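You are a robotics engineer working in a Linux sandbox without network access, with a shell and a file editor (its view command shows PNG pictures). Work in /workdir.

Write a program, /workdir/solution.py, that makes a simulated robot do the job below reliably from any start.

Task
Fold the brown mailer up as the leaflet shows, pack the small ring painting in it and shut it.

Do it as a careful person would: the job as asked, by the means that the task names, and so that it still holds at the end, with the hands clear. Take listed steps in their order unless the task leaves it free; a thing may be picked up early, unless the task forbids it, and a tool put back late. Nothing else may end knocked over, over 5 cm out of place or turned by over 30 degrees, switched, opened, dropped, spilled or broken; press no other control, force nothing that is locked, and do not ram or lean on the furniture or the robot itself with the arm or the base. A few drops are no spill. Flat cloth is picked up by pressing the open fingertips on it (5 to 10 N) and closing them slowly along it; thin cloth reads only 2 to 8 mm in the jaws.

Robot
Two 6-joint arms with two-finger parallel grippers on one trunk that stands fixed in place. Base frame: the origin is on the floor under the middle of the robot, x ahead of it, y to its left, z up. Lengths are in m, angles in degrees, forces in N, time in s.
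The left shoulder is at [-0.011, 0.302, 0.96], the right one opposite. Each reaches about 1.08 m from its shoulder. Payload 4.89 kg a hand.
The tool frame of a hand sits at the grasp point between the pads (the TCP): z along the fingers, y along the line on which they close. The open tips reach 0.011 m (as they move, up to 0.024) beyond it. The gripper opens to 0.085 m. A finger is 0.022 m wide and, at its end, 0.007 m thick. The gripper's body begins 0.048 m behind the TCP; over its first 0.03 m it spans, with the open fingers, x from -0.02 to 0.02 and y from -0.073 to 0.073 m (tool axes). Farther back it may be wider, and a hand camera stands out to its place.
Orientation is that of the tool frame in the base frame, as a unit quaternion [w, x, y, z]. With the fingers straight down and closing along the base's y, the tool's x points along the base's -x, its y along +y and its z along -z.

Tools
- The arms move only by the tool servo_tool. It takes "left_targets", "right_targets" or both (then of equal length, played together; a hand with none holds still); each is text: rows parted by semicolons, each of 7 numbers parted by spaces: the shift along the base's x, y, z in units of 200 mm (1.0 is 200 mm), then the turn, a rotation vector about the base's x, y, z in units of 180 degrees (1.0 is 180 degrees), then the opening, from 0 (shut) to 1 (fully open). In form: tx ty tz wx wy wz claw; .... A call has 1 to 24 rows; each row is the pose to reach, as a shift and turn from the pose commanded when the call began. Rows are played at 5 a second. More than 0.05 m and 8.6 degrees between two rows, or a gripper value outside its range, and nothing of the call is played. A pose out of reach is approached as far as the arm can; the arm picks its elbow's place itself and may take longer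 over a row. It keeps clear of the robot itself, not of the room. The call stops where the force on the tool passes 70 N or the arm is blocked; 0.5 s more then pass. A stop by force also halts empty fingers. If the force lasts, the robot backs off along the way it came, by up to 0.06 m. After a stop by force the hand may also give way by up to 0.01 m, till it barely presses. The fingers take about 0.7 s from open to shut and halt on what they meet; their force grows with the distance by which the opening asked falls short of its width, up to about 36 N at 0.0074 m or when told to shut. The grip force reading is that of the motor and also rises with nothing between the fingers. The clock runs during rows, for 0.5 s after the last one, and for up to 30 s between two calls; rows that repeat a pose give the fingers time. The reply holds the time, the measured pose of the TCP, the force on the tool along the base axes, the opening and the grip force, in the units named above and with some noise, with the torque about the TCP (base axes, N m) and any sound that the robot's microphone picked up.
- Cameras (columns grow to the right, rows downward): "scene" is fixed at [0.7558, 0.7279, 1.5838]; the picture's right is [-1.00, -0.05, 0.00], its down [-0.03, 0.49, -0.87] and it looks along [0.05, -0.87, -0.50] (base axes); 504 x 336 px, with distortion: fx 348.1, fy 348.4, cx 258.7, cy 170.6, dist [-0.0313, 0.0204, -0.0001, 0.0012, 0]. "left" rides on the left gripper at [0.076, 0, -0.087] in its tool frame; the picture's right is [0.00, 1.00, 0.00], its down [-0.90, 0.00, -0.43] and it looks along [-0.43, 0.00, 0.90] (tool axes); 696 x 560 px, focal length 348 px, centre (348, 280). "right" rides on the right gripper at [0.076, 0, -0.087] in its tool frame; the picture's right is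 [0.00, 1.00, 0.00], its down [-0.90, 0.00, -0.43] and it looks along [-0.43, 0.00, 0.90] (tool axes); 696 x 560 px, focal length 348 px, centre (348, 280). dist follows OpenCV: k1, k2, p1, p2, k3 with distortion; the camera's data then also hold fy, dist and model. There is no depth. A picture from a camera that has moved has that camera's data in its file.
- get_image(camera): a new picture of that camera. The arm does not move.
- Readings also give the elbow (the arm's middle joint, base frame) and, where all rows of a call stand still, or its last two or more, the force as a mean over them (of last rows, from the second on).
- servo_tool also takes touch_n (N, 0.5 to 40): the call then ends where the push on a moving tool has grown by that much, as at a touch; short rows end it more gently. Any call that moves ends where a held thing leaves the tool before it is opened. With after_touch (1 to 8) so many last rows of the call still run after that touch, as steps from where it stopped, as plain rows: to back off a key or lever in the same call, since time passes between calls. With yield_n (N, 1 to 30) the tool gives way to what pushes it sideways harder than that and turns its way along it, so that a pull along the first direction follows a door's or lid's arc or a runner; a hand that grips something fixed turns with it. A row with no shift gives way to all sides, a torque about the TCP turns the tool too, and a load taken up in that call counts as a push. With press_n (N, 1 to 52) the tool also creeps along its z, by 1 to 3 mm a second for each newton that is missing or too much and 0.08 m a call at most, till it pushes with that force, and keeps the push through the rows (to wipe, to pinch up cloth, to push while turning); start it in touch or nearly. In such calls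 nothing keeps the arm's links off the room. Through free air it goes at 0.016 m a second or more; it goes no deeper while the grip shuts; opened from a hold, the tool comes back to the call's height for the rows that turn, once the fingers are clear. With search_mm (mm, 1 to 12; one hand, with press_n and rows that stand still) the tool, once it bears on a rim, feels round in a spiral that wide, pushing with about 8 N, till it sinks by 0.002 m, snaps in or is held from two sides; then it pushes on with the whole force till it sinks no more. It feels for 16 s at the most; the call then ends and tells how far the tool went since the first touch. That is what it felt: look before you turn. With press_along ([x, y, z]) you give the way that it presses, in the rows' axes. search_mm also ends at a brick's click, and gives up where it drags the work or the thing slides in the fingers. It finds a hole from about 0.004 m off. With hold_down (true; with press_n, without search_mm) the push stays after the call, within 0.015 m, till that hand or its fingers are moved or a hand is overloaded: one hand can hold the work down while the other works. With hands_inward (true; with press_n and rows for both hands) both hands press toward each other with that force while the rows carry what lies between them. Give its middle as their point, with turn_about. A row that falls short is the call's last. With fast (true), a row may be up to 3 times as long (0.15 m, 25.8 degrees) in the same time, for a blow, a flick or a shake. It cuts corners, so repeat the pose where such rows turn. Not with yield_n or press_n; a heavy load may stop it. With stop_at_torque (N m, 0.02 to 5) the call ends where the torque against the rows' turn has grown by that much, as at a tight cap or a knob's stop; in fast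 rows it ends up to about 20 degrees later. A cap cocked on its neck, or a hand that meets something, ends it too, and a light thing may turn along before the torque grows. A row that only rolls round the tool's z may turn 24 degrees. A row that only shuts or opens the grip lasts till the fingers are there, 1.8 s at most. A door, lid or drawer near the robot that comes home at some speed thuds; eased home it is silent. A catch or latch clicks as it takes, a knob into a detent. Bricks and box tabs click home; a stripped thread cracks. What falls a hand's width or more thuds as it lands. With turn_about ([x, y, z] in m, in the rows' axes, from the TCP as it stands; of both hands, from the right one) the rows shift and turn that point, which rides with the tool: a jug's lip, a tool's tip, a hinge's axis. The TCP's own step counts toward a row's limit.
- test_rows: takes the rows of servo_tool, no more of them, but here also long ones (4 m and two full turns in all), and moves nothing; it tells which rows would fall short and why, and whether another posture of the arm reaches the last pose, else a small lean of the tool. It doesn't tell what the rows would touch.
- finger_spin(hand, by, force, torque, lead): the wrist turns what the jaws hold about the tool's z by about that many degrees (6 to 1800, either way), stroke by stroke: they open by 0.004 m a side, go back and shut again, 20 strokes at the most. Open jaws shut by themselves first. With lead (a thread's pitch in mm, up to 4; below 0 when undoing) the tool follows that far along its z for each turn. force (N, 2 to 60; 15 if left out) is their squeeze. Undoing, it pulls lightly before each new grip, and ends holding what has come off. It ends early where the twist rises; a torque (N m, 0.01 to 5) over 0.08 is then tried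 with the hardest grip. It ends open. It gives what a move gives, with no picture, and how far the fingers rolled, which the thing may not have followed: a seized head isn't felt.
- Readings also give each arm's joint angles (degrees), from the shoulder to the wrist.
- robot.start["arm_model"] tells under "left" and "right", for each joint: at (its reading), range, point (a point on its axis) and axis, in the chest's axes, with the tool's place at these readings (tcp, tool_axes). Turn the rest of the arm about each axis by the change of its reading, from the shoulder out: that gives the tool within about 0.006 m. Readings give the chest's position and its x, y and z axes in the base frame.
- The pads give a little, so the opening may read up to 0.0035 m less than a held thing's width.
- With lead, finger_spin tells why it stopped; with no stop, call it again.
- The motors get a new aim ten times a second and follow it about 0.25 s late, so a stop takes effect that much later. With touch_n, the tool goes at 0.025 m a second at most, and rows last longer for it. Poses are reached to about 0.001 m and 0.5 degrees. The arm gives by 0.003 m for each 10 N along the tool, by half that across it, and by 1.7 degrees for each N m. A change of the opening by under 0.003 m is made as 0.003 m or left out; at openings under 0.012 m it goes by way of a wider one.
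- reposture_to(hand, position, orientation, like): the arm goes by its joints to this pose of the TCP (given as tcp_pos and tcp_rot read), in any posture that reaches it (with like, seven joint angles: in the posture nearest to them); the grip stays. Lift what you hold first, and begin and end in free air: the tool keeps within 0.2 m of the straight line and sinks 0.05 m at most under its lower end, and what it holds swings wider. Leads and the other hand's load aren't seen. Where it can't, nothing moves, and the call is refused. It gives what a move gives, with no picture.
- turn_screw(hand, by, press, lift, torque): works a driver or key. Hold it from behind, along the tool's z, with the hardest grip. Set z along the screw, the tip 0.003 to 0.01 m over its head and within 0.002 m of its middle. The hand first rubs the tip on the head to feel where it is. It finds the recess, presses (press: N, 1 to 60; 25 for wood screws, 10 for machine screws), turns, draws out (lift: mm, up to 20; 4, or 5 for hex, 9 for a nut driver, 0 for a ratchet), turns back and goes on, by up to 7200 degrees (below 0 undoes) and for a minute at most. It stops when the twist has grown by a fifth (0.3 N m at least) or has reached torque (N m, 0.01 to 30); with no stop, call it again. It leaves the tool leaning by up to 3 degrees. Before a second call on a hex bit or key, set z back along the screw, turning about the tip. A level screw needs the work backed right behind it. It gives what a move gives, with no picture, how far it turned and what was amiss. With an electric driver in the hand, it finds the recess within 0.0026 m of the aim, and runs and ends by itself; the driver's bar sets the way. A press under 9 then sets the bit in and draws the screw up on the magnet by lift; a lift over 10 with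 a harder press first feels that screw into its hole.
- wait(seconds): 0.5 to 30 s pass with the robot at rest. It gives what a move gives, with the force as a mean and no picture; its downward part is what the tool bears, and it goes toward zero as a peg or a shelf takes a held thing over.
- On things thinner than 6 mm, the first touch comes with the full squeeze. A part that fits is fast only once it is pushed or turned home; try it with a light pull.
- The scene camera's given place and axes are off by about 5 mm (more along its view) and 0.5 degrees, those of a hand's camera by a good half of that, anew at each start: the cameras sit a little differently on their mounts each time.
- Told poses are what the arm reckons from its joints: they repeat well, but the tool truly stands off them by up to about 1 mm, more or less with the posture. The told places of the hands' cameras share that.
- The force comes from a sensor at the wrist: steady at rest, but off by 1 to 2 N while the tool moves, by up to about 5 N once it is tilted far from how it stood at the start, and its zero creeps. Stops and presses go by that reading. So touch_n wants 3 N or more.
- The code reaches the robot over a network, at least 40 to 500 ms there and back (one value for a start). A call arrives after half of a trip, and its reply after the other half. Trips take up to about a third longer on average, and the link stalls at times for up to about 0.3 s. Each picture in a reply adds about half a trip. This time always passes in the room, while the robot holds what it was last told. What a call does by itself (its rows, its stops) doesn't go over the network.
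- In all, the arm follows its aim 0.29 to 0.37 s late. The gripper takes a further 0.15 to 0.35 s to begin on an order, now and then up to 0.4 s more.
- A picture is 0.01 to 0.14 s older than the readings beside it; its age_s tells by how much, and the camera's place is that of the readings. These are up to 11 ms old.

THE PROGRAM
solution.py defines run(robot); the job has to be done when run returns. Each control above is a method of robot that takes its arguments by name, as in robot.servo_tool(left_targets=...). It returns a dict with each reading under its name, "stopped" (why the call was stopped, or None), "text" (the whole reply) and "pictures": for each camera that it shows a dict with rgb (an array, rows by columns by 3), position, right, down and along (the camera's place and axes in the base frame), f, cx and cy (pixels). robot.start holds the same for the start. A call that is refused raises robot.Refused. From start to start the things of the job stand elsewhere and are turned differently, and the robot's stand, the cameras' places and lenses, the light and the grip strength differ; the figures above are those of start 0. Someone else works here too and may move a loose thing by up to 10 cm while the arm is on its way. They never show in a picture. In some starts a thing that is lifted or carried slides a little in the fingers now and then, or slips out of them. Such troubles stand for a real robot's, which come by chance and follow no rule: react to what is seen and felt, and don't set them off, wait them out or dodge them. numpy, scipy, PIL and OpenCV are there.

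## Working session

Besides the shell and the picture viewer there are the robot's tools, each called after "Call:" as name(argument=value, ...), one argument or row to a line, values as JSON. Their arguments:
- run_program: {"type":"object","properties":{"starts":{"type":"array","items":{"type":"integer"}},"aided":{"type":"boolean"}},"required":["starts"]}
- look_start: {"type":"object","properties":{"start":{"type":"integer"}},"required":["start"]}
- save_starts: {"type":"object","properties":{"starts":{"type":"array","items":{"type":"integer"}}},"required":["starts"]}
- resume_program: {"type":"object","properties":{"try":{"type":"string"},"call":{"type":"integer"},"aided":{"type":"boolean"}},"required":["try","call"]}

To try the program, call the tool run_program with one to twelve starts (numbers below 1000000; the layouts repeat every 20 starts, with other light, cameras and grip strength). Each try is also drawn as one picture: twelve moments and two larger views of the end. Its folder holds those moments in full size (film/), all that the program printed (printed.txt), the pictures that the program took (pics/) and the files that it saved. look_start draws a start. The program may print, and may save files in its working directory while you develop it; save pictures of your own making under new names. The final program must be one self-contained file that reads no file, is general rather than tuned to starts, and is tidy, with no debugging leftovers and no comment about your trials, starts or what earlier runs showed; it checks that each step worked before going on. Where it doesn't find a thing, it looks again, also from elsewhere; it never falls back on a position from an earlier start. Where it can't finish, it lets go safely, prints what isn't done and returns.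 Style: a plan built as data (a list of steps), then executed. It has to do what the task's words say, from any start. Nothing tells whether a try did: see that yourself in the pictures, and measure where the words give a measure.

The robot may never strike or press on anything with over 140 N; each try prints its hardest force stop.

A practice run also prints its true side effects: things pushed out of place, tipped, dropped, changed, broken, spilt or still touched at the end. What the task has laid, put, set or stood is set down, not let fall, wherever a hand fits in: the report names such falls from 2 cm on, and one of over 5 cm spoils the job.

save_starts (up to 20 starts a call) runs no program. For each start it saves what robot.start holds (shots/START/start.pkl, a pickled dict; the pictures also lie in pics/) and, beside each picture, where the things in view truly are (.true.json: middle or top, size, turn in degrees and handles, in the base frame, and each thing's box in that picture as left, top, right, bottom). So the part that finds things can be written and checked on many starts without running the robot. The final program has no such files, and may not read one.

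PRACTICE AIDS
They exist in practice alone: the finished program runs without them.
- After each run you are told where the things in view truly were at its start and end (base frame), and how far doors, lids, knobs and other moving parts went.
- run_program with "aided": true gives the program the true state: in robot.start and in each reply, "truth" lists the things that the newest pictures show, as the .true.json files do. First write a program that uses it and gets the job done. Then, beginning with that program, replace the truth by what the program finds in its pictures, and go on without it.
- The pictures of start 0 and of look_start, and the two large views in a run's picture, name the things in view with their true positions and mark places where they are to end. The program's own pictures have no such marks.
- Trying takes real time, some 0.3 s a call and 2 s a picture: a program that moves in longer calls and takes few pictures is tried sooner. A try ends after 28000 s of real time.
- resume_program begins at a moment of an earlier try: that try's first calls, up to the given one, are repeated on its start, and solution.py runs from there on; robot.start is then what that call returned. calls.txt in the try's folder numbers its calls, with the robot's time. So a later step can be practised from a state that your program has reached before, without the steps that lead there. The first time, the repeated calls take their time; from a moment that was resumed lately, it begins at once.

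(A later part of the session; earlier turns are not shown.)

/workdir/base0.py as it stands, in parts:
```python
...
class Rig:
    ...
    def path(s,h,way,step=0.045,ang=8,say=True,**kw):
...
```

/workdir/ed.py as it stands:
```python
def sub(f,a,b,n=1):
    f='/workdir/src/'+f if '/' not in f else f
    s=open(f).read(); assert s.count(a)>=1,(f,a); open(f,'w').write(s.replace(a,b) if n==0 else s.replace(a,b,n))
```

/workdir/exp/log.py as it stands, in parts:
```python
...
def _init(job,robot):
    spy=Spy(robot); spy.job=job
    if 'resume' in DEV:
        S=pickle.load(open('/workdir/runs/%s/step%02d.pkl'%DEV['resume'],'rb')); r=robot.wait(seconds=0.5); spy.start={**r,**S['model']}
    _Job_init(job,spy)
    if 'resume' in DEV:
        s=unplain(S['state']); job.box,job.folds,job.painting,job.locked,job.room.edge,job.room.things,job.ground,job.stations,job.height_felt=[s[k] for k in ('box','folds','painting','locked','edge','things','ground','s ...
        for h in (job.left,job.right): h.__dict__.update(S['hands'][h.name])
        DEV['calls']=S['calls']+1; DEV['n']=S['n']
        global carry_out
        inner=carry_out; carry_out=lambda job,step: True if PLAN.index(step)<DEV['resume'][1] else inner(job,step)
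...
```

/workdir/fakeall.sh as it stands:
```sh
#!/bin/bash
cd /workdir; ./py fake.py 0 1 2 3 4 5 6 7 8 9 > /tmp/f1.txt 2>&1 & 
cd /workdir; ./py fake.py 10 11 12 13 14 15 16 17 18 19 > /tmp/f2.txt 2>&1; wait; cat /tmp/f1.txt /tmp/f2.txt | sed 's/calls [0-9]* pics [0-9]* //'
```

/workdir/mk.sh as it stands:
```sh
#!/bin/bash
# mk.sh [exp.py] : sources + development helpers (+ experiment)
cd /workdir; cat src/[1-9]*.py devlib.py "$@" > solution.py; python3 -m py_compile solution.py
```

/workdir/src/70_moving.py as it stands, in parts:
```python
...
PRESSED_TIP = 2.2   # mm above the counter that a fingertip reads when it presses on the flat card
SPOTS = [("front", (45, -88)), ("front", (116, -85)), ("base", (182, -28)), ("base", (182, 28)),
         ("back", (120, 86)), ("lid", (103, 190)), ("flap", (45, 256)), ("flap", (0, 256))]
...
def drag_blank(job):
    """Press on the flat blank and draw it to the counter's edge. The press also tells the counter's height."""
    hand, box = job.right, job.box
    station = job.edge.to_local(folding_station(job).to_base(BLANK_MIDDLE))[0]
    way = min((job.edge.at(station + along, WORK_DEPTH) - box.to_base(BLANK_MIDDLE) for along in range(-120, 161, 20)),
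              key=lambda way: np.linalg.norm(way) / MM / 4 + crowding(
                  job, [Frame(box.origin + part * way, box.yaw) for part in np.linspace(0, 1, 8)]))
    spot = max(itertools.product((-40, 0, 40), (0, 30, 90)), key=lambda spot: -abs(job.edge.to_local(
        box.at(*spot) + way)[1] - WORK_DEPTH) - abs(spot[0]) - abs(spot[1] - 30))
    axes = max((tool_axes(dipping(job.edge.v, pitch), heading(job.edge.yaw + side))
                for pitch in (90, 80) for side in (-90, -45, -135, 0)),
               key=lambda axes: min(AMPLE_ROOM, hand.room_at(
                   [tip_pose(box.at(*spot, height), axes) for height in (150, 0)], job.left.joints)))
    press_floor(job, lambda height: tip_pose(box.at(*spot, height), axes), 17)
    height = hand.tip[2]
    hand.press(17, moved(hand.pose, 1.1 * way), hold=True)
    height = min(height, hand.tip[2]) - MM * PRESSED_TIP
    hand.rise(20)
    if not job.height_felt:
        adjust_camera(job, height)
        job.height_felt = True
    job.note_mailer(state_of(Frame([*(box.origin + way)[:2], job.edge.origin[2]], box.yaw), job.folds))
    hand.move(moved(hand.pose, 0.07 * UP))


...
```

```bash
cd /workdir && sed -i 's/moved(hand.pose, 1.1 \* way), hold=True)/moved(hand.pose, DRAG_LEAD * way), hold=True)/' src/70_moving.py && python3 - <<'E'
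import sys; sys.path.insert(0,'/workdir')
from ed import sub
sub('70_moving.py','SPOTS = [','DRAG_LEAD = 1.24    # the fingertips creep on the card, so they go this much farther than it is to go\nSPOTS = [')
E
./fakeall.sh; echo TRIES=3 > exp/x.py; ./mk.sh exp/log.py exp/x.py
```

```text
0 t=562 cpu 6 (-51,70,-90)g93 (-51,69,90)g67 (-51,69,-90)g143 (128,70,60)g126 Pr60/62 | 12:arms 18 slack 24 counter 38
1 t=571 cpu 6 (39,44,-64)g62 (25,69,-90)g86 (25,69,90)g43 (25,69,-90)g137 (85,70,60)g192 Pr40/50 | 12:arms 18 slack 21 counter 38
2 t=581 cpu 6 (14,32,-50)g99 (26,70,-90)g149 (26,70,90)g124 (26,70,-90)g218 (146,70,60)g209 Pr40/50 | 12:arms 19 slack 26 counter 38
3 t=587 cpu 7 (56,31,-48)g118 (20,70,-90)g140 (20,70,90)g97 (20,70,-90)g193 (140,70,60)g213 Pr40/50 | 12:arms 19 slack 25 counter 38
4 t=614 cpu 8 (62,25,40)g107 (35,13,-14)g119 (19,49,-69)g112 (25,70,-90)g101 (25,70,90)g142 (25,70,-90)g238 (115,70,60)g190 Pr40/50 | 12:arms 19 slack 23 counter 38
5 t=578 cpu 7 (69,32,-49)g95 (22,70,-90)g103 (22,70,90)g59 (22,70,-89)g156 (172,70,60)g183 Pr40/50 | 12:arms 16 slack 27 counter 38
6 t=594 cpu 7 (-7,19,-29)g68 (-10,49,-69)g38 (-2,69,-90)g26 (-2,69,90)g114 (-2,69,-90)g210 (87,70,60)g116 Pr40/50 | 12:arms 19 slack 21 counter 38
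7 t=585 cpu 8 (0,50,-69)g98 (10,70,-90)g114 (10,70,90)g87 (10,70,-90)g183 (100,69,60)g203 Pr40/50 | 12:arms 19 slack 22 counter 38
8 t=574 cpu 8 (-62,70,-90)g87 (-62,70,90)g75 (-62,70,-90)g168 (117,69,60)g87 Pl60/50 | 12:arms 18 slack 23 counter 38
9 t=21 cpu 7  | FAIL 2 fold the front wall up: the left arm finds no way to where it is needed
10 t=556 cpu 6 (68,69,90)g195 (68,69,-90)g265 (158,70,75)g160 Pr40/50 | 12:arms 15 slack 27 counter 38
11 t=565 cpu 6 (13,70,-90)g112 (13,70,90)g151 (13,70,-90)g238 (103,70,60)g201 Pl50/50 | 12:arms 19 slack 22 counter 38
12 t=600 cpu 7 (60,22,-35)g41 (24,49,-69)g44 (11,70,-90)g62 (11,69,90)g20 (11,69,-90)g113 (131,70,60)g173 Pl40/50 | 12:arms 19 slack 25 counter 38
13 t=575 cpu 6 (-67,70,-90)g94 (-67,70,90)g108 (-67,70,-90)g187 (112,69,60)g95 Pl70/85 | 12:arms 17 slack 23 counter 38
14 t=580 cpu 8 (28,32,-49)g62 (14,70,-90)g105 (14,69,90)g62 (14,69,-90)g156 (164,70,60)g189 Pr40/50 | 12:arms 18 slack 28 counter 38
15 t=566 cpu 7 (28,70,-90)g110 (28,70,90)g73 (28,70,-90)g159 (148,70,60)g205 Pr40/56 | 12:arms 19 slack 26 counter 38
16 t=596 cpu 8 (49,22,-34)g149 (28,49,-69)g139 (24,70,-90)g136 (24,70,90)g136 (24,70,-90)g216 (114,70,60)g236 Pl60/50 | 12:arms 17 slack 23 counter 38
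17 t=573 cpu 7 (-63,49,-69)g115 (-52,69,-90)g126 (-52,69,90)g114 (-52,69,-90)g209 (97,70,60)g156 Pr40/50 | 12:arms 20 slack 22 counter 38
18 t=578 cpu 8 (34,49,-69)g73 (15,70,-90)g86 (15,69,90)g43 (15,69,-90)g137 (165,70,60)g189 Pr40/50 | 12:arms 19 slack 28 counter 38
19 t=602 cpu 10 (69,13,11)g113 (30,22,-35)g48 (14,49,-69)g73 (13,70,-90)g104 (13,70,90)g61 (13,70,-90)g155 (193,70,60)g216 Pr40/50 | 12:arms 18 slack 24 counter 38
```

Call:
run_program(
  starts=[13,2,3,5,6,7],
  aided=true,
)

```text
start 13: the program ran to its end; ended at 819 s after 320 calls; force stops 0; side effects: none; picture: runs/090_start13/film.png
truly, at the start (base frame, m): brown mailer middle [0.849, -0.273, 0.913], turned 97.0 degrees; small ring painting middle [1.049, -0.051, 0.967], turned 98.0 degrees; brown mailer inside top [0.845, -0.273, 0.914], turned 97.0 degrees; brown mailer tuck flap middle [0.594, -0.306, 0.912], turned to 0.0 degrees (shut 90.0, open 0.0); brown mailer lid middle [0.676, -0.296, 0.913], turned to 0.0 degrees (shut 90.0, open 0.0); brown mailer left lid wing middle [0.687, -0.396, 0.913], turned to 0.0 degrees (shut 90.0, open 0.0); brown mailer right lid wing middle [0.661, -0.195, 0.913], turned to 0.0 degrees (shut 90.0, open 0.0)
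truly, at the end (base frame, m): brown mailer middle [0.642, -0.275, 0.912], turned -74.0 degrees; brown mailer inside top [0.646, -0.274, 0.914], turned -74.0 degrees; brown mailer left wall top middle [0.618, -0.188, 0.965], turned to 93.7 degrees (shut 90.0, open 0.0); brown mailer left front ear middle [0.585, -0.197, 0.938], turned to 89.5 degrees (shut 90.0, open 0.0); brown mailer left outer wall middle [0.617, -0.185, 0.939], turned to 89.5 degrees (shut 90.0, open 0.0); brown mailer left lid wing middle [0.619, -0.196, 0.944], turned to 88.8 degrees (shut 90.0, open 0.0); brown mailer left inner wall middle [0.619, -0.192, 0.939], turned to 85.5 degrees (shut 90.0, open 0.0); brown mailer left back ear middle [0.65, -0.179, 0.937], turned to 89.5 degrees (shut 90.0, open 0.0); brown mailer front wall middle [0.583, -0.292, 0.939], turned to 89.1 degrees (shut 90.0, open 0.0); brown mailer tuck flap middle [0.586, -0.291, 0.938], turned to 88.6 degrees (shut 90.0, open 0.0); brown mailer lid middle [0.643, -0.275, 0.963], turned to 90.9 degrees (shut 90.0, open 0.0); brown mailer back wall middle [0.701, -0.258, 0.939], turned to 91.3 degrees (shut 90.0, open 0.0); brown mailer right lid wing middle [0.664, -0.354, 0.944], turned to 88.8 degrees (shut 90.0, open 0.0); brown mailer right wall top middle [0.667, -0.362, 0.965], turned to 94.5 degrees (shut 90.0, open 0.0); brown mailer right front ear middle [0.634, -0.371, 0.938], turned to 89.5 degrees (shut 90.0, open 0.0); brown mailer right inner wall middle [0.666, -0.358, 0.939], turned to 84.7 degrees (shut 90.0, open 0.0)
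truly, parts that move: brown mailer tuck flap turns from 90 (shut) to 0 (open) degrees: 0 at the start, -0.6 to 121.6 on the way, 88.6 at the end; brown mailer lid turns from 90 (shut) to 0 (open) degrees: 0 at the start, -11 to 90.9 on the way, 90.9 at the end; brown mailer left lid wing turns from 90 (shut) to 0 (open) degrees: 0 at the start, 0 to 145.9 on the way, 88.8 at the end; brown mailer right lid wing turns from 90 (shut) to 0 (open) degrees: 0 at the start, 0 to 139.1 on the way, 88.8 at the end; brown mailer back wall turns from 90 (shut) to 0 (open) degrees: -0.1 at the start, -0.1 to 141.1 on the way, 91.3 at the end; brown mailer left back ear turns from 90 (shut) to 0 (open) degrees: -0 at the start, -10.8 to 140.4 on the way, 89.5 at the end; brown mailer left outer wall turns from 90 (shut) to 0 (open) degrees: -0 at the start, -2 to 90.5 on the way, 89.5 at the end; brown mailer right back ear turns from 90 (shut) to 0 (open) degrees: -0 at the start, -7.9 to 141.1 on the way, 89.6 at the end
shut the lid: it has not worked
shut the lid: it has not worked
shut the lid: it has not worked
Not done: shut the lid

start 2: the program ran to its end; ended at 713 s after 298 calls; force stops 0; side effects: none; picture: runs/090_start2/film.png
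truly, at the start (base frame, m): brown mailer middle [0.745, -0.301, 0.913], turned -132.0 degrees; small ring painting middle [0.99, -0.064, 0.967], turned -8.0 degrees; brown mailer inside top [0.748, -0.304, 0.914], turned -132.0 degrees; brown mailer right front ear middle [0.602, -0.329, 0.913], turned to -0.0 degrees (shut 90.0, open 0.0); brown mailer right inner wall middle [0.625, -0.434, 0.913], turned to 0.0 degrees (shut 90.0, open 0.0); brown mailer right wall top middle [0.645, -0.412, 0.913], turned to -0.0 degrees (shut 90.0, open 0.0); brown mailer right outer wall middle [0.665, -0.39, 0.913], turned to -0.0 degrees (shut 90.0, open 0.0)
truly, at the end (base frame, m): brown mailer middle [0.587, -0.321, 0.912], turned -74.0 degrees; small ring painting middle [0.6, -0.319, 0.922], turned 106.0 degrees; brown mailer inside top [0.591, -0.32, 0.914], turned -74.0 degrees; brown mailer left wall top middle [0.562, -0.235, 0.965], turned to 94.2 degrees (shut 90.0, open 0.0); brown mailer left outer wall middle [0.561, -0.232, 0.939], turned to 89.5 degrees (shut 90.0, open 0.0); brown mailer left lid wing middle [0.563, -0.242, 0.944], turned to 88.8 degrees (shut 90.0, open 0.0); brown mailer left inner wall middle [0.563, -0.238, 0.939], turned to 85.0 degrees (shut 90.0, open 0.0); brown mailer lid middle [0.587, -0.321, 0.963], turned to 90.9 degrees (shut 90.0, open 0.0); brown mailer front wall middle [0.527, -0.339, 0.939], turned to 89.1 degrees (shut 90.0, open 0.0); brown mailer tuck flap middle [0.53, -0.338, 0.938], turned to 88.7 degrees (shut 90.0, open 0.0); brown mailer back wall middle [0.645, -0.305, 0.939], turned to 91.3 degrees (shut 90.0, open 0.0); brown mailer right wall top middle [0.612, -0.408, 0.965], turned to 92.4 degrees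 (shut 90.0, open 0.0); brown mailer right front ear middle [0.579, -0.418, 0.938], turned to 89.5 degrees (shut 90.0, open 0.0); brown mailer right inner wall middle [0.611, -0.404, 0.939], turned to 86.8 degrees (shut 90.0, open 0.0); brown mailer right outer wall middle [0.613, -0.411, 0.939], turned to 89.5 degrees (shut 90.0, open 0.0); picture holder middle [0.99, -0.064, 0.928], turned -8.0 degrees
truly, parts that move: brown mailer right front ear turns from 90 (shut) to 0 (open) degrees: -0 at the start, -5.7 to 140.1 on the way, 89.5 at the end; brown mailer right inner wall turns from 90 (shut) to 0 (open) degrees: 0 at the start, -1.2 to 108.7 on the way, 86.8 at the end; brown mailer right wall top turns from 90 (shut) to 0 (open) degrees: -0 at the start, -1.6 to 99.5 on the way, 92.4 at the end; brown mailer right outer wall turns from 90 (shut) to 0 (open) degrees: -0 at the start, -4.5 to 90.5 on the way, 89.5 at the end; brown mailer back wall turns from 90 (shut) to 0 (open) degrees: -0.1 at the start, -0.1 to 140.5 on the way, 91.3 at the end; brown mailer right back ear turns from 90 (shut) to 0 (open) degrees: -0 at the start, -6.6 to 142.3 on the way, 89.6 at the end; brown mailer right lid wing turns from 90 (shut) to 0 (open) degrees: 0 at the start, 0 to 142 on the way, 88.8 at the end; brown mailer lid turns from 90 (shut) to 0 (open) degrees: 0 at the start, -11.1 to 90.9 on the way, 90.9 at the end
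The mailer is folded, packed and shut.

start 3: the program ran to its end; ended at 516 s after 237 calls; force stops 0; side effects: none; picture: runs/090_start3/film.png
truly, at the start (base frame, m): brown mailer middle [0.665, -0.326, 0.913], turned -149.0 degrees; small ring painting middle [0.948, -0.052, 0.967], turned 179.0 degrees; brown mailer inside top [0.667, -0.33, 0.914], turned -149.0 degrees; brown mailer right inner wall middle [0.511, -0.418, 0.913], turned to 0.0 degrees (shut 90.0, open 0.0); brown mailer right wall top middle [0.536, -0.403, 0.913], turned to -0.0 degrees (shut 90.0, open 0.0); brown mailer right outer wall middle [0.562, -0.388, 0.913], turned to -0.0 degrees (shut 90.0, open 0.0); brown mailer right front ear middle [0.52, -0.312, 0.913], turned to -0.0 degrees (shut 90.0, open 0.0); brown mailer right back ear middle [0.609, -0.461, 0.913], turned to -0.0 degrees (shut 90.0, open 0.0); brown mailer right lid wing middle [0.668, -0.53, 0.913], turned to 0.0 degrees (shut 90.0, open 0.0); brown mailer front wall middle [0.62, -0.251, 0.913], turned to -0.0 degrees (shut 90.0, open 0.0); brown mailer back wall middle [0.71, -0.402, 0.913], turned to -0.1 degrees (shut 90.0, open 0.0); brown mailer lid middle [0.754, -0.476, 0.913], turned to 0.0 degrees (shut 90.0, open 0.0)
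truly, at the end (base frame, m): brown mailer middle [0.606, -0.312, 0.913], turned -74.0 degrees; small ring painting middle [0.769, -0.262, 0.919], turned -80.0 degrees; brown mailer inside top [0.61, -0.311, 0.914], turned -74.0 degrees; brown mailer tuck flap middle [0.559, -0.326, 1.056], turned to -0.8 degrees (shut 90.0, open 0.0); brown mailer left lid wing middle [0.593, -0.211, 1.007], turned to -9.6 degrees (shut 90.0, open 0.0); brown mailer lid middle [0.62, -0.308, 1.004], turned to 50.2 degrees (shut 90.0, open 0.0); brown mailer left wall top middle [0.581, -0.226, 0.965], turned to 95.0 degrees (shut 90.0, open 0.0)
truly, parts that move: brown mailer right inner wall turns from 90 (shut) to 0 (open) degrees: 0 at the start, -0.8 to 108.8 on the way, 84.2 at the end; brown mailer right wall top turns from 90 (shut) to 0 (open) degrees: -0 at the start, -1.2 to 99.5 on the way, 95 at the end; brown mailer right outer wall turns from 90 (shut) to 0 (open) degrees: -0 at the start, -3.7 to 90.5 on the way, 89.5 at the end; brown mailer right front ear turns from 90 (shut) to 0 (open) degrees: -0 at the start, -6.6 to 140.8 on the way, 89.5 at the end; brown mailer right back ear turns from 90 (shut) to 0 (open) degrees: -0 at the start, -6.8 to 139.7 on the way, 89.5 at the end; brown mailer right lid wing turns from 90 (shut) to 0 (open) degrees: 0 at the start, -24.8 to 0 on the way, -9.6 at the end; brown mailer front wall turns from 90 (shut) to 0 (open) degrees: -0 at the start, -0.4 to 140.6 on the way, 90.1 at the end; brown mailer back wall turns from 90 (shut) to 0 (open) degrees: -0.1 at the start, -0.1 to 140.6 on the way, 90.5 at the end
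stand the painting in the box: the right hand met something on its way
stand the painting in the box: the mailer is not to be seen
stand the painting in the box: the mailer is not to be seen
Not done: stand the painting in the box; lay the painting flat; fold one wing of the lid in; fold the other wing in; fold the flap; shut the lid

start 5: the program ran to its end; ended at 670 s after 298 calls; force stops 0; side effects: none; picture: runs/090_start5/film.png
truly, at the start (base frame, m): brown mailer middle [0.77, -0.292, 0.913], turned -150.0 degrees; small ring painting middle [0.903, -0.056, 0.967], turned 82.0 degrees; brown mailer inside top [0.772, -0.296, 0.914], turned -150.0 degrees; brown mailer right inner wall middle [0.615, -0.382, 0.913], turned to 0.0 degrees (shut 90.0, open 0.0); brown mailer right wall top middle [0.64, -0.367, 0.913], turned to -0.0 degrees (shut 90.0, open 0.0); brown mailer right outer wall middle [0.666, -0.352, 0.913], turned to -0.0 degrees (shut 90.0, open 0.0); brown mailer right front ear middle [0.625, -0.275, 0.913], turned to -0.0 degrees (shut 90.0, open 0.0); brown mailer right back ear middle [0.712, -0.426, 0.913], turned to -0.0 degrees (shut 90.0, open 0.0); brown mailer right lid wing middle [0.77, -0.496, 0.913], turned to 0.0 degrees (shut 90.0, open 0.0); grey wiping cloth middle [0.412, -0.763, 0.912], its own corners [[0.206, -0.78, 0.912], [0.42, -0.963, 0.912], [0.608, -0.75, 0.912], [0.394, -0.567, 0.912]], 100% lying open
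truly, at the end (base frame, m): brown mailer left wall top middle [0.603, -0.19, 0.965], turned to 93.8 degrees (shut 90.0, open 0.0); brown mailer left outer wall middle [0.602, -0.186, 0.939], turned to 89.5 degrees (shut 90.0, open 0.0); brown mailer left lid wing middle [0.605, -0.197, 0.944], turned to 88.8 degrees (shut 90.0, open 0.0); brown mailer lid middle [0.629, -0.276, 0.963], turned to 90.8 degrees (shut 90.0, open 0.0); brown mailer front wall middle [0.569, -0.294, 0.939], turned to 89.2 degrees (shut 90.0, open 0.0); brown mailer tuck flap middle [0.572, -0.293, 0.938], turned to 88.7 degrees (shut 90.0, open 0.0); brown mailer back wall middle [0.687, -0.259, 0.939], turned to 91.3 degrees (shut 90.0, open 0.0); brown mailer right wall top middle [0.654, -0.363, 0.965], turned to 93.6 degrees (shut 90.0, open 0.0); brown mailer right inner wall middle [0.653, -0.359, 0.939], turned to 85.6 degrees (shut 90.0, open 0.0); brown mailer right outer wall middle [0.655, -0.366, 0.939], turned to 89.5 degrees (shut 90.0, open 0.0); picture holder middle [0.903, -0.056, 0.928], turned 82.0 degrees
truly, parts that move: brown mailer right inner wall turns from 90 (shut) to 0 (open) degrees: 0 at the start, -0.5 to 109.1 on the way, 85.6 at the end; brown mailer right wall top turns from 90 (shut) to 0 (open) degrees: -0 at the start, -0.8 to 99.6 on the way, 93.6 at the end; brown mailer right outer wall turns from 90 (shut) to 0 (open) degrees: -0 at the start, -2.8 to 90.5 on the way, 89.5 at the end; brown mailer right front ear turns from 90 (shut) to 0 (open) degrees: -0 at the start, -7.1 to 141.5 on the way, 89.5 at the end; brown mailer right back ear turns from 90 (shut) to 0 (open) degrees: -0 at the start, -10.2 to 141.8 on the way, 89.6 at the end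; brown mailer right lid wing turns from 90 (shut) to 0 (open) degrees: 0 at the start, 0 to 141.3 on the way, 88.8 at the end; brown mailer back wall turns from 90 (shut) to 0 (open) degrees: -0.1 at the start, -0.1 to 142 on the way, 91.3 at the end; brown mailer lid turns from 90 (shut) to 0 (open) degrees: 0 at the start, -11.5 to 90.8 on the way, 90.8 at the end
The mailer is folded, packed and shut.

start 6: the program ran to its end; ended at 534 s after 248 calls; force stops 0; side effects: art box on the floor; picture: runs/090_start6/film.png
truly, at the start (base frame, m): brown mailer middle [0.777, -0.322, 0.913], turned -84.0 degrees; small ring painting middle [0.979, -0.019, 0.967], turned 51.0 degrees; brown mailer inside top [0.781, -0.322, 0.914], turned -84.0 degrees; brown mailer left front ear middle [0.678, -0.216, 0.913], turned to -0.0 degrees (shut 90.0, open 0.0); brown mailer left inner wall middle [0.757, -0.144, 0.913], turned to 0.0 degrees (shut 90.0, open 0.0); grey wiping cloth middle [0.518, -0.657, 0.912], its own corners [[0.312, -0.673, 0.912], [0.526, -0.857, 0.912], [0.714, -0.644, 0.912], [0.5, -0.461, 0.912]], 100% lying open
truly, at the end (base frame, m): brown mailer middle [0.23, -0.384, 0.063], turned -83.0 degrees; small ring painting middle [0.551, -0.3, 0.919], turned 106.0 degrees; brown mailer inside top [0.232, -0.384, 0.059], turned -83.0 degrees
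truly, parts that move: brown mailer left front ear turns from 90 (shut) to 0 (open) degrees: -0 at the start, -9.9 to 140.3 on the way, 89.5 at the end; brown mailer left inner wall turns from 90 (shut) to 0 (open) degrees: 0 at the start, 0 to 108.1 on the way, 86.2 at the end; brown mailer back wall turns from 90 (shut) to 0 (open) degrees: -0.1 at the start, -0.1 to 140.9 on the way, 89.4 at the end; brown mailer right outer wall turns from 90 (shut) to 0 (open) degrees: -0 at the start, -3.2 to 90.5 on the way, 89.5 at the end; brown mailer front wall turns from 90 (shut) to 0 (open) degrees: -0 at the start, -0.4 to 141 on the way, 90.1 at the end; brown mailer right back ear turns from 90 (shut) to 0 (open) degrees: -0 at the start, -7.2 to 139.9 on the way, 89.5 at the end; brown mailer right wall top turns from 90 (shut) to 0 (open) degrees: -0 at the start, -1.3 to 99.5 on the way, 92.7 at the end; brown mailer right front ear turns from 90 (shut) to 0 (open) degrees: -0 at the start, -7.4 to 141 on the way, 89.5 at the end
stand the painting in the box: the right hand met something on its way
stand the painting in the box: the mailer is not to be seen
stand the painting in the box: the mailer is not to be seen
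Not done: stand the painting in the box; lay the painting flat; fold one wing of the lid in; fold the other wing in; fold the flap; shut the lid

start 7: the program ran to its end; ended at 665 s after 298 calls; force stops 0; side effects: none; picture: runs/090_start7/film.png
truly, at the start (base frame, m): brown mailer middle [0.779, -0.313, 0.913], turned -138.0 degrees; small ring painting middle [0.918, -0.03, 0.967], turned 159.0 degrees; brown mailer inside top [0.782, -0.316, 0.914], turned -138.0 degrees; brown mailer right front ear middle [0.634, -0.327, 0.913], turned to -0.0 degrees (shut 90.0, open 0.0); brown mailer right inner wall middle [0.645, -0.433, 0.913], turned to 0.0 degrees (shut 90.0, open 0.0); brown mailer right wall top middle [0.667, -0.413, 0.913], turned to -0.0 degrees (shut 90.0, open 0.0); brown mailer right outer wall middle [0.689, -0.393, 0.913], turned to -0.0 degrees (shut 90.0, open 0.0)
truly, at the end (base frame, m): brown mailer middle [0.625, -0.29, 0.912], turned -75.0 degrees; small ring painting middle [0.637, -0.289, 0.922], turned -75.0 degrees; brown mailer inside top [0.629, -0.289, 0.914], turned -75.0 degrees; brown mailer left wall top middle [0.602, -0.203, 0.965], turned to 92.7 degrees (shut 90.0, open 0.0); brown mailer left front ear middle [0.569, -0.212, 0.938], turned to 89.5 degrees (shut 90.0, open 0.0); brown mailer left outer wall middle [0.601, -0.2, 0.939], turned to 89.5 degrees (shut 90.0, open 0.0); brown mailer left lid wing middle [0.603, -0.211, 0.944], turned to 88.8 degrees (shut 90.0, open 0.0); brown mailer left inner wall middle [0.603, -0.207, 0.939], turned to 86.5 degrees (shut 90.0, open 0.0); brown mailer front wall middle [0.565, -0.306, 0.939], turned to 89.1 degrees (shut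 90.0, open 0.0); brown mailer tuck flap middle [0.568, -0.305, 0.938], turned to 88.6 degrees (shut 90.0, open 0.0); brown mailer lid middle [0.626, -0.29, 0.963], turned to 90.9 degrees (shut 90.0, open 0.0); brown mailer back wall middle [0.684, -0.275, 0.939], turned to 91.3 degrees (shut 90.0, open 0.0); brown mailer right lid wing middle [0.646, -0.37, 0.944], turned to 88.8 degrees (shut 90.0, open 0.0); brown mailer right wall top middle [0.648, -0.377, 0.965], turned to 91.7 degrees (shut 90.0, open 0.0); brown mailer right front ear middle [0.615, -0.386, 0.938], turned to 89.5 degrees (shut 90.0, open 0.0); brown mailer right inner wall middle [0.647, -0.374, 0.939], turned to 87.6 degrees (shut 90.0, open 0.0)
truly, parts that move: brown mailer right front ear turns from 90 (shut) to 0 (open) degrees: -0 at the start, -6.6 to 141.4 on the way, 89.5 at the end; brown mailer right inner wall turns from 90 (shut) to 0 (open) degrees: 0 at the start, -0.8 to 107.5 on the way, 87.6 at the end; brown mailer right wall top turns from 90 (shut) to 0 (open) degrees: -0 at the start, -1.1 to 99.5 on the way, 91.7 at the end; brown mailer right outer wall turns from 90 (shut) to 0 (open) degrees: -0 at the start, -3.8 to 90.5 on the way, 89.5 at the end; brown mailer right back ear turns from 90 (shut) to 0 (open) degrees: -0 at the start, -7.9 to 145.2 on the way, 89.6 at the end; brown mailer back wall turns from 90 (shut) to 0 (open) degrees: -0.1 at the start, -0.2 to 141.3 on the way, 91.3 at the end; brown mailer right lid wing turns from 90 (shut) to 0 (open) degrees: 0 at the start, 0 to 140 on the way, 88.8 at the end; brown mailer lid turns from 90 (shut) to 0 (open) degrees: 0 at the start, -11 to 90.9 on the way, 90.9 at the end
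The mailer is folded, packed and shut.
```

```bash
cd /workdir; for r in 090_start3 090_start6; do echo == $r; sed -n '/STEP 8/,$p' runs/$r/log.txt | sed 's/  */ /g; s/\[ /[/g' | cut -c1-210 | head -48; done; echo; sed -n '/STEP 13/,$p' runs/090_start13/log.txt | grep -v view_of | sed 's/  */ /g; s/\[ /[/g' | cut -c1-170 | head -40
```

```text
== 090_start3
STEP 8 stand the painting in the box calls 182
 183 t407 r take_hold/close_in/travel [-0.4 -61.7 80. ] w32.0 [-0. 0.1 0.3] 
 pic 26 confirm 
 AGREE 90%
 185 t410 r close_in/approach/touch [-0.5 -62. 25.4] w32.0 [-0.4 -0.1 0.4] 
 186 t412 r take_hold/shut_on/grip [-0.6 -61.9 24.5] w2.7 [0. -0.1 0.5] 
 187 t417 r bring/stroke/move [31.9 143.4 24.3] w2.7 [0.1 0.1 0. ] 
 188 t419 r stroke/let_go/grip [-0.2 -61.6 24.9] w29.9 [-0.2 0.2 0. ] 
 189 t420 r stroke/let_go/move [0.1 -61.5 80.3] w29.9 [0.1 0.3 -0.3] 
 190 t425 r look/view_of/travel [-45.3 -15.4 343.1] w85.2 [-0.2 -0.4 0. ] 
 191 t426 r look/view_of/travel [-49.5 -10.4 365.3] w85.2 [-0.4 -0.1 -0.2] 
 pic 27 look 
 SEE 81% err [0.7 1.1 0.9] y0.3 moved [2. 1.] y0 
 193 t429 r look_for_painting/view_of/travel [-221.7 255.3 279.4] w85.2 [-1.3 -2. -0.1] 
 pic 28 look_for_painting 
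 195 t432 r look_for_painting/view_of/travel [-76. 255.2 279.9] w85.2 [-0.9 -0.7 0.6] 
 pic 29 look_for_painting 
 PAINT 37% lean 90 heel 0 err [-0.1 -1. 0.9] y-0.2 tilt 90
 197 t438 r take_hold/close_in/travel [-173.5 299.5 138.8] w50.3 [-2.4 -3.3 0.2] 
 pic 30 confirm 
 AGREE 88%
 199 t443 l touch/clear_way/go_home [-824.8 19.2 294.1] w0.0 [0.1 -0.5 -0.1] 
 200 t446 r close_in/approach/touch [-176.3 323.6 145.6] w50.3 [-3. -3.4 0.1] the right forearm lean: hardest press of base,: stops so far: stopped in row 2 (righ: 
PRINT stand the painting in the box: the right hand met something on its way
 201 t448 r withdraw/grip [-177.4 320.5 149.3] w70.4 [-2.9 -3.6 0. ] hardest press of base,: stops so far: 
 202 t449 r withdraw [-192.5 268.9 208.9] w70.4 [-3. -3.1 0. ] hardest press of base,: stops so far: 
 203 t454 r look/view_of/travel [-94. 75.3 317.2] w85.2 [-1.1 -0.9 -0.3] hardest press of base,: stops so far: 
 204 t457 r look/view_of/travel [-49.8 -11.6 365.9] w85.2 [-0.2 -0.1 0.1] hardest press of base,: stops so far: 
 pic 31 look 
 SEE 86% err [1.6 -0.7 0.9] y0.4 moved [2. -2.] y0 
 PACKED None
 206 t459 r look_for_painting/view_of/travel [-224. 257.7 279.2] w85.2 [-1.3 -2.2 0.1] hardest press of base,: stops so far: 
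 pic 32 look_for_painting 
 208 t462 r look_for_painting/view_of/travel [-78.2 257.1 279.7] w85.2 [-1.3 -1.1 -0.3] hardest press of base,: stops so far: 
 pic 33 look_for_painting 
 PAINT 38% lean 90 heel 0 err [-0.6 -1.1 0.9] y-0.3 tilt 90
 210 t468 r take_hold/close_in/travel [-174.8 301.6 139.9] w50.3 [-2.8 -3.7 0.1] hardest press of base,: stops so far: 
 211 t472 r close_in/approach/touch [-162.5 344.7 88. ] w50.3 [-2.8 -4.3 0.2] the right forearm lean: hardest press of base,: stops so far: 
 212 t474 r take_hold/shut_on/grip [-161.3 347.2 84.5] w16.8 [-3. -4.2 0.4] the right forearm lean: hardest press of base,: stops so far: 
 213 t475 r stand_painting/move [-160.9 346.4 113.1] w16.8 [-2.8 -3.1 -1.2] the right forearm lean: hardest press of base,: stops so far: 
 214 t476 r stand_painting/move [-160.8 346.7 143.3] w16.8 [-3. -3.2 -0.9] hardest press of base,: stops so far: 
 215 t482 r stand_painting/travel [-169.3 107.7 282.3] w16.8 [-0.8 -0.6 -0.8] hardest press of base,: stops so far: 
 216 t487 r stand_painting/travel [38.5 -35.2 346.7] w16.8 [1.1 1.8 -0.3] hardest press of base,: stops so far: 
 217 t489 r stand_painting/travel [38. -35.5 147.4] w16.8 [-0.4 1.5 3.1] hardest press of base,: stops so far: 
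 218 t490 r stand_painting/move [39.3 -53.3 108. ] w17.2 [0.9 4.2 25. ] hardest press of base,: stops so far: 
 219 t491 r stand_painting/touch [39.4 -51.9 105.4] w16.8 [-2.1 0.5 1.9] hardest press of base,: stops so far: stopped in row 1 (righ: 
 220 t493 r stand_painting/let_go/grip [40.1 -52.2 106.3] w34.3 [-0.6 0.6 0.9] hardest press of base,: stops so far: 
 221 t494 r stand_painting/let_go/move [98.7 -76.5 170.1] w34.0 [-0.7 0.5 0.3] hardest press of base,: stops so far: 
== 090_start6
STEP 8 stand the painting in the box calls 195
 196 t436 r take_hold/close_in/travel [1.1 -61.4 80.3] w31.9 [0.3 0.8 0.2] 
 pic 28 confirm 
 AGREE 93%
 198 t439 r close_in/approach/touch [0.6 -62.1 25.4] w31.9 [0.3 -0. 0.5] 
 199 t441 r take_hold/shut_on/grip [0.7 -62.1 24.7] w2.9 [0.4 0. 0.6] 
 200 t446 r bring/stroke/move [30.9 144.5 25. ] w2.9 [0.8 0.4 0.5] 
 201 t448 r stroke/let_go/grip [-0.6 -61. 25.7] w29.9 [-0.6 -0.6 0.4] 
 202 t449 r stroke/let_go/move [-0.7 -61.5 80.5] w29.9 [-0.2 -0.5 -0.7] 
 203 t454 r look/view_of/travel [-45.7 -15.8 343. ] w84.7 [-0.2 -0.1 -0.3] 
 204 t456 r look/view_of/travel [-50.2 -11.6 365.6] w84.7 [0.2 -0.8 -0.9] 
 pic 29 look 
 SEE 89% err [0.2 0.1 0.4] y0.3 moved [-1. -0.] y0 
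 206 t458 r look_for_painting/view_of/travel [-197.5 262. 281.1] w84.7 [0.5 -0.2 -0.5] 
 pic 30 look_for_painting 
 208 t461 r look_for_painting/view_of/travel [-86.9 276.2 281.6] w84.7 [-1.4 -0.3 -0.7] 
 pic 31 look_for_painting 
 PAINT 42% lean 90 heel 0 err [0.7 -0.9 0.4] y-0.0 tilt 90
 210 t467 r take_hold/close_in/travel [-106.6 329.1 150.1] w49.9 [-1.9 -1.2 -0.6] 
 211 t468 r take_hold/close_in/travel [-108.2 333.5 139.2] w49.9 [-2.3 -0.1 -0.5] 
 pic 32 confirm 
 AGREE 88%
 213 t472 r close_in/approach/touch [-120.8 373. 120.8] w49.9 [-2.3 -0.7 -1. ] the right forearm lean: hardest press of base,: stops so far: stopped in row 2 (righ: 
PRINT stand the painting in the box: the right hand met something on its way
 214 t474 r withdraw/grip [-118.9 370.3 124.5] w70.0 [-2.3 -0.9 -0.9] hardest press of base,: stops so far: 
 215 t475 r withdraw [-90.1 327.1 183.9] w70.0 [-2. -0.1 -1.1] hardest press of base,: stops so far: 
 216 t479 r look/view_of/travel [-49.3 -11.1 365.2] w84.7 [-0.3 -0. -0.5] hardest press of base,: stops so far: 
 pic 33 look 
 SEE 77% err [-0. 1.1 0.4] y0.2 moved [-2. -1.] y0 
 PACKED None
 218 t482 r look_for_painting/view_of/travel [-193.4 263.6 279.1] w84.7 [0.2 -0.3 -1.1] hardest press of base,: stops so far: 
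 pic 34 look_for_painting 
 220 t484 r look_for_painting/view_of/travel [-83.6 277.5 279. ] w84.7 [-1.4 -0.6 -0.5] hardest press of base,: stops so far: 
 pic 35 look_for_painting 
 PAINT 40% lean 90 heel 0 err [0.7 -0.3 0.4] y-0.2 tilt 90
 222 t490 r take_hold/close_in/travel [-104.4 329.2 149.7] w49.9 [-1.9 -0.9 -0.4] hardest press of base,: stops so far: 
 223 t491 r take_hold/close_in/travel [-106.5 333.5 138.8] w49.9 [-1.8 -0.9 -0.6] hardest press of base,: stops so far: 
 224 t495 r close_in/approach/touch [-133. 370.4 84.7] w49.9 [-1.7 0.6 -1.7] the right forearm lean: hardest press of base,: stops so far: 
 225 t497 r take_hold/shut_on/grip [-134.3 371.7 83.1] w16.7 [-2.1 -0.2 -0.8] heard:thud hardest press of base,: stops so far: 
 226 t498 r stand_painting/move [-134.2 371.7 112.5] w16.7 [-1.8 -0.4 -1.6] hardest press of base,: stops so far: 
 227 t499 r stand_painting/move [-134. 371.9 143.2] w16.7 [-1.7 -0.6 -1.4] hardest press of base,: stops so far: 
 228 t504 r stand_painting/travel [37.9 -35.5 146.8] w16.7 [-2.7 -1.3 -0.9] hardest press of base,: stops so far: 
 229 t505 r stand_painting/move [37.8 -55.5 98.4] w16.7 [-2.6 -0.7 -1.3] hardest press of base,: stops so far: 
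 230 t507 r stand_painting/touch [37.5 -55.4 70.2] w16.7 [-2.9 -0.6 0.4] hardest press of base,: stops so far: stopped in row 1 (righ: 
 231 t509 r stand_painting/let_go/grip [38.2 -55.8 70.9] w34.1 [-2.7 -0.7 0.2] hardest press of base,: stops so far: 
 232 t510 r stand_painting/let_go/move [96.2 -77.2 136.6] w34.1 [-3. -0.9 -0.6] hardest press of base,: stops so far: 
 233 t513 r look/view_of/travel [-48.8 -10.5 365.4] w85.1 [0.4 -0.5 -0.3] hardest press of base,: stops so far: 
 pic 36 look 

STEP 13 shut the lid calls 267
 268 t709 r shut_lid/travel [-4.1 77.6 211.8] w70.5 [0.1 -0.4 0.8] 
 269 t710 r shut_lid/travel [0.3 86. 197.7] w70.5 [-0. -0.8 0.8] 
 pic 39 confirm 
 AGREE 98%
 271 t713 r shut_lid/approach/touch [0.2 72. 178.5] w70.5 [0.3 -0.3 1. ] 
 272 t715 r shut_lid/move [-0. 36.6 162.4] w70.5 [0.3 0.6 1.9] 
 273 t717 r shut_lid/move [0.2 12.2 144.8] w62.3 [0.7 0.9 4.4] 
 274 t719 r shut_lid/move [-0.9 9.5 138.9] w57.2 [0.7 -1.6 3.9] 
 275 t721 r shut_lid/move [-0.6 9. 135.2] w50.0 [-0.3 -2.6 5.4] 
 276 t723 r shut_lid/move [-0.5 10.6 132.2] w42.0 [-0.2 -2.3 6.3] 
 277 t725 r shut_lid/move [-0.2 -10.8 111. ] w42.8 [-0.5 -0.1 4.3] 
 278 t727 r shut_lid/move [-0.5 -25.2 83.2] w42.8 [-0.1 0.8 2.5] 
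 279 t728 r shut_lid/move [-0.2 -29.1 64.3] w42.8 [0. 1.2 2.6] 
 280 t730 r shut_lid/move [0.2 -36.9 69.4] w54.0 [1.1 0.5 2.4] 
 281 t732 r shut_lid/move [-0.3 -44.5 72.8] w69.9 [-0.2 -0. 1.7] 
 282 t734 r shut_lid/touch [-0.1 -47.1 54.2] w70.5 [0.1 -0.2 3.5] 
 283 t736 r shut_lid/press [-0.1 -45.1 50.8] w72.0 [-0.6 2.1 10.9] 
 284 t738 r shut_lid/rise/move [-0.4 -46.7 52.7] w69.9 [0.1 -0.2 1.9] 
 285 t739 r shut_lid/move [-0.4 -47.5 132.2] w69.9 [-0.2 -0.2 0. ] 
 pic 40 look 
 SEE 90% err [2. -0.3 0.2] y0.1 moved [0. -0.] y-0 lid 88/91 flap 90/89 wing+ 81/89 wing- 84/89
 pic 41 lid_down 
PRINT shut the lid: it has not worked
 pic 42 look 
 SEE 92% err [1.6 0.2 0.2] y0.2 moved [-0. 0.] y0 lid 89/91 flap 90/89 wing+ 81/89 wing- 84/89
 pic 43 lid_down 
 295 t764 r shut_lid/travel [0.1 -24.5 106.9] w69.9 [-0.4 -0.2 0.6] 
 296 t765 r shut_lid/approach/touch [0.1 -37.8 89.7] w69.9 [-0. 0.3 0.4] 
 297 t768 r shut_lid/touch [0.1 -46.9 52.7] w69.9 [-0. -0.5 3.5] 
 298 t770 r shut_lid/press [0.1 -45.5 51.1] w72.0 [-1.2 2.1 11.4] 
 299 t772 r shut_lid/rise/move [0.3 -47.5 52.8] w69.9 [-0.2 -0. 2.2] 
 300 t773 r shut_lid/move [0.2 -47.6 132.1] w69.9 [-0.4 -0.2 0.2] 
 pic 44 look 
 SEE 93% err [1.8 -0.1 0.2] y0.2 moved [0. -0.] y0 lid 87/91 flap 88/89 wing+ 81/89 wing- 84/89
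 pic 45 lid_down 
PRINT shut the lid: it has not worked
 pic 46 look 
 SEE 91% err [1.7 -0.2 0.2] y0.2 moved [-0. -0.] y-0 lid 87/91 flap 89/89 wing+ 81/89 wing- 84/89
 pic 47 lid_down 
```

View /workdir/runs/090_start6/film.png

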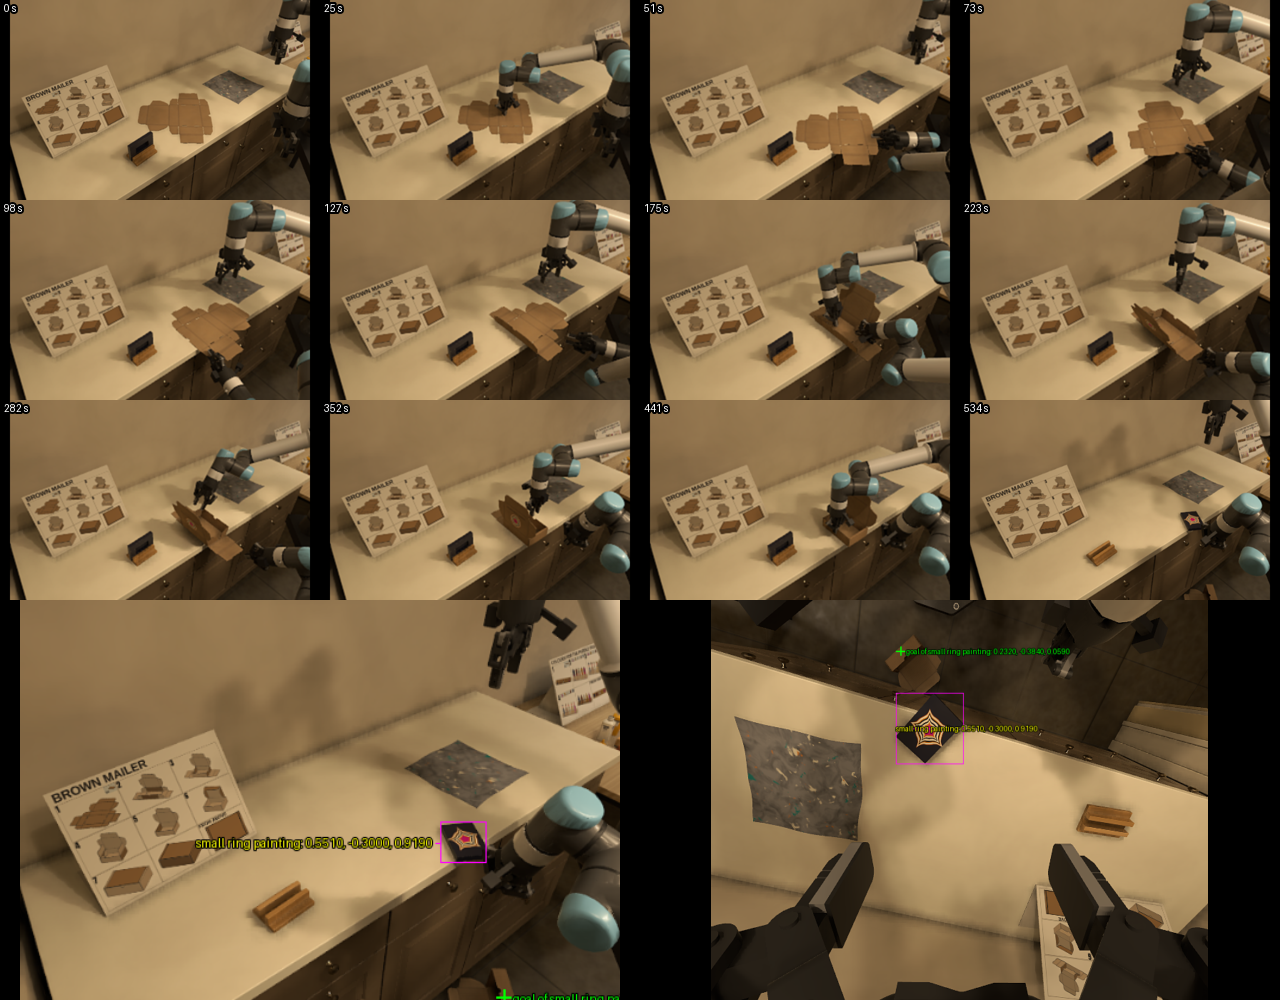

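```bash
cd /workdir && cat fake.py; grep -n "forearm" runs/090_start6/calls.txt | head -3 | cut -c1-400; cat vt.py | head -40; cat py
```

```text
from lib import *
import sys
class Fake:
    "kinematics only"
    class Refused(Exception): pass
    def __init__(s,k):
        s.start=startdata(k); s.t=0; s.state=dict(s.start); s.calls=0; s.pics=0; s.least={}
        s.arms={n:Arm(s.start['arm_model'][n],np.array(s.start['chest position'])) for n in ('left','right')}
        s.j={n:np.array(s.start[n+'_joint angles'])[s.arms[n].used] for n in s.arms}; s.bad=[]; s.job=None; s.gap=999; s.slack=999; s.cg=999
    def servo_tool(s,**kw):
        r={k:v for k,v in s.state.items() if k.startswith(('left_','right_','chest'))}; r['stopped']=None; s.calls+=1
        for n,a in s.arms.items():
            if n+'_targets' not in kw: continue
            p0,R0,_,_=a.forward(s.j[n]); rows=[[float(x) for x in t.split()] for t in kw[n+'_targets'].split(';')]
            assert len(rows)<=24
            if kw.get('touch_n',9)<9: rows[-1]=[x*0.5 for x in rows[-1][:6]]+rows[-1][6:]; r['stopped']='touch'
            o='left' if n=='right' else 'right'; ob=s.arms[o].body(s.j[o])
            for x in rows:
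                j=a.solve((p0+0.2*np.array(x[:3]),from_rotvec(np.pi*np.array(x[3:6]))@R0))
                if j is None or np.abs(j-s.j[n]).max()>60 or a.slack(j)<-3: r[n+' hand out of reach']='fake %s'%(None if j is None else j.round()); break
                s.j[n]=j; b=a.body(j); s.slack=min(s.slack,a.slack(j)); s.gap=min(s.gap,(distance.cdist(b,ob)/MM-BODY_RADII[:,None]-BODY_RADII).min()); s.cg=min(s.cg,s.job.room.gap_to_counter(b[3:],BODY_RADII[3:]))
            s.t+=0.2*len(rows)+0.9
            p,R,_,_=a.forward(s.j[n]); q=Rotation.from_matrix(R).as_quat(); w=rows[-1][6]*0.085
            r[n+'_tcp_pos']=p; r[n+'_tcp_rot']=q[[3,0,1,2]]; r[n+'_gripper_width']=max(w,s.thick); r[n+'_joint angles']=np.insert(s.j[n],2,0); r[n+'_ft_force']=[0,0,17]
        r['heard']='click'; r['t']=s.t; s.state=r; return r
    thick=0.003
G=globals()
def survey_(job):
    S=pickle.load(open(f'/workdir/shots/{job.robot.k}/survey.pkl','rb')); job.room.edge=Frame(*S['E']); job.note_mailer(S['box']); job.note_painting({**S['painting'],'heel':0.0})
    job.ground=Ground.__new__(Ground); job.ground.edge=job.edge; job.ground.gaps=S['gaps']; job.height_felt=True; job.robot.job=job
def pic_(job,*a): job.robot.pics+=1
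Job.look_for_painting=lambda job: [job.view_of(painting_pose(job.painting)[0],a,380) for a in (-90,0)]
Job.picture=pic_
def rec_(job,view,hoped):
    f={**job.folds,**hoped}
    if ('front ear',1) in f and not any(k[0]=='inner' for k in f): f.update(front=72,back=64)
    job.note_mailer(state_of(job.box,f)); return True
Job.recognise=rec_
Job.confirm=pic_
_th=take_hold
def take_hold_(job,hand,pose,o,s,thing='mailer'):
    job.robot.thick=0.003 if thing=='mailer' else 0.017; _th(job,hand,pose,o,s,thing)
_st=stroke
def stroke_(job,goal):
    a=job.box; _st(job,goal); b=job.box; f=lambda x:'(%d,%d,%d)'%(*job.edge.to_local(x.origin)[:2],wrap(x.yaw-job.edge.yaw))
    job.robot.notes.append(f(b)+'g%d'%job.ground.gap(job.room.things['mailer']))
import lib
_pp=painting_pick
def pp_(job,box=None):
    x=_pp(job,box); job.robot.pick='%s%d/%d'%(x[0].name[0],x[1],x[2][2]); return x
lib.painting_pick=pp_
_tr=Hand.travel
def travel_(h,goal,*a,**k):
    try: _tr(h,goal,*a,**k)
    except Trouble:
        if os.environ.get('WHY'): explain(h,[h.pose,goal]); explain(h.other,[h.other.pose])
        raise
Hand.travel=travel_
lib.take_hold=take_hold_; lib.stroke=stroke_
def fake(k,upto=99,quiet=False):
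    r=Fake(k); r.k=k; r.notes=[]; job=Job(r); survey_(job); t=time.time(); out=[]
    for i,step in enumerate(PLAN[1:upto],1):
        r.gap=r.slack=r.cg=999; r.thick=0.003
        try:
            if step.station: bring(job,step.station(job))
            step.action(job,*step.arguments); job.look(step.folds)
        except Trouble as e:
            out.append('FAIL %d %s: %s'%(i,step.name,e)); break
        if r.gap<25 or r.slack<3 or r.cg<4: out.append('%d:arms %.0f slack %.0f counter %.0f'%(i,r.gap,r.slack,r.cg))
        if step.action is stand_painting: r.notes.append('P%s'%r.pick)
        if step.action is lay_painting: job.note_painting(state_of(job.box,dict(lean=0,heel=0)))
        if step.action is shut_lid: job.view_of(job.box.at(0, 0, WALL), job.box.yaw - job.edge.yaw - 180, 380, (54, 66))
    print(k,'t=%.0f calls %d pics %d cpu %.0f'%(r.t,r.calls,r.pics,time.time()-t),' '.join(r.notes),'|','; '.join(out),flush=True)
    return job
if __name__=='__main__':
    for k in map(int,sys.argv[1:]): fake(k)
from lib import *
import sys
def load(run):
    "job stand-ins for the logged pictures of a run"
    S=pickle.load(open(sorted(glob.glob(f'runs/{run}/step*.pkl'))[0],'rb')); k=int(run.split('start')[1])
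    out=[]; es=[pickle.load(open(f,'rb'))|{'n':int(f[-7:-4])} for f in sorted(glob.glob(f'runs/{run}/p[0-9]*.pkl'))]
    for i,e in enumerate(es):
        r=Still(k); r.start={**r.start,**S['model']}; job=Job(r); job.left.reply,job.right.reply=e['L'],e['R']
        st=e['state']; F=lambda x: Frame(*x[1:]) if x else None
        job.room.edge=F(st['edge']); job.right.brown=e['brown']; hand=getattr(job,e['hand']); hand.mount=e['mount']
        if st['box']: job.note_mailer(state_of(F(st['box']),st['folds']))
        job.painting=st['painting'] and {'heel':0.0,**st['painting']}; job.locked=st.get('locked',{})
        last=i+1==len(es) or es[i+1]['step']!=e['step']
        e.update(job=job,H=hand,last=last,run=run); out.append(e)
    return out
NAMES={'front':'front wall','back':'back wall','lid':'lid','flap':'tuck flap'}
for _s,_n in ((1,'right'),(-1,'left')):
    for _a,_b in (('front ear','front ear'),('back ear','back ear'),('outer','outer wall'),('top','wall top'),('inner','inner wall'),('wing','lid wing')): NAMES[_a,_s]=_n+' '+_b
def truefolds(r):
    T=things(r); return {k:T['brown mailer '+n]['now'] for k,n in NAMES.items() if 'brown mailer '+n in T}
def short(k): return k if isinstance(k,str) else {'front ear':'fe','back ear':'be'}.get(k[0],k[0])+'+-'[k[1]<0]
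#!/bin/bash
cd /workdir; PYTHONPATH=/workdir:$PYTHONPATH exec python3 "$@"
```

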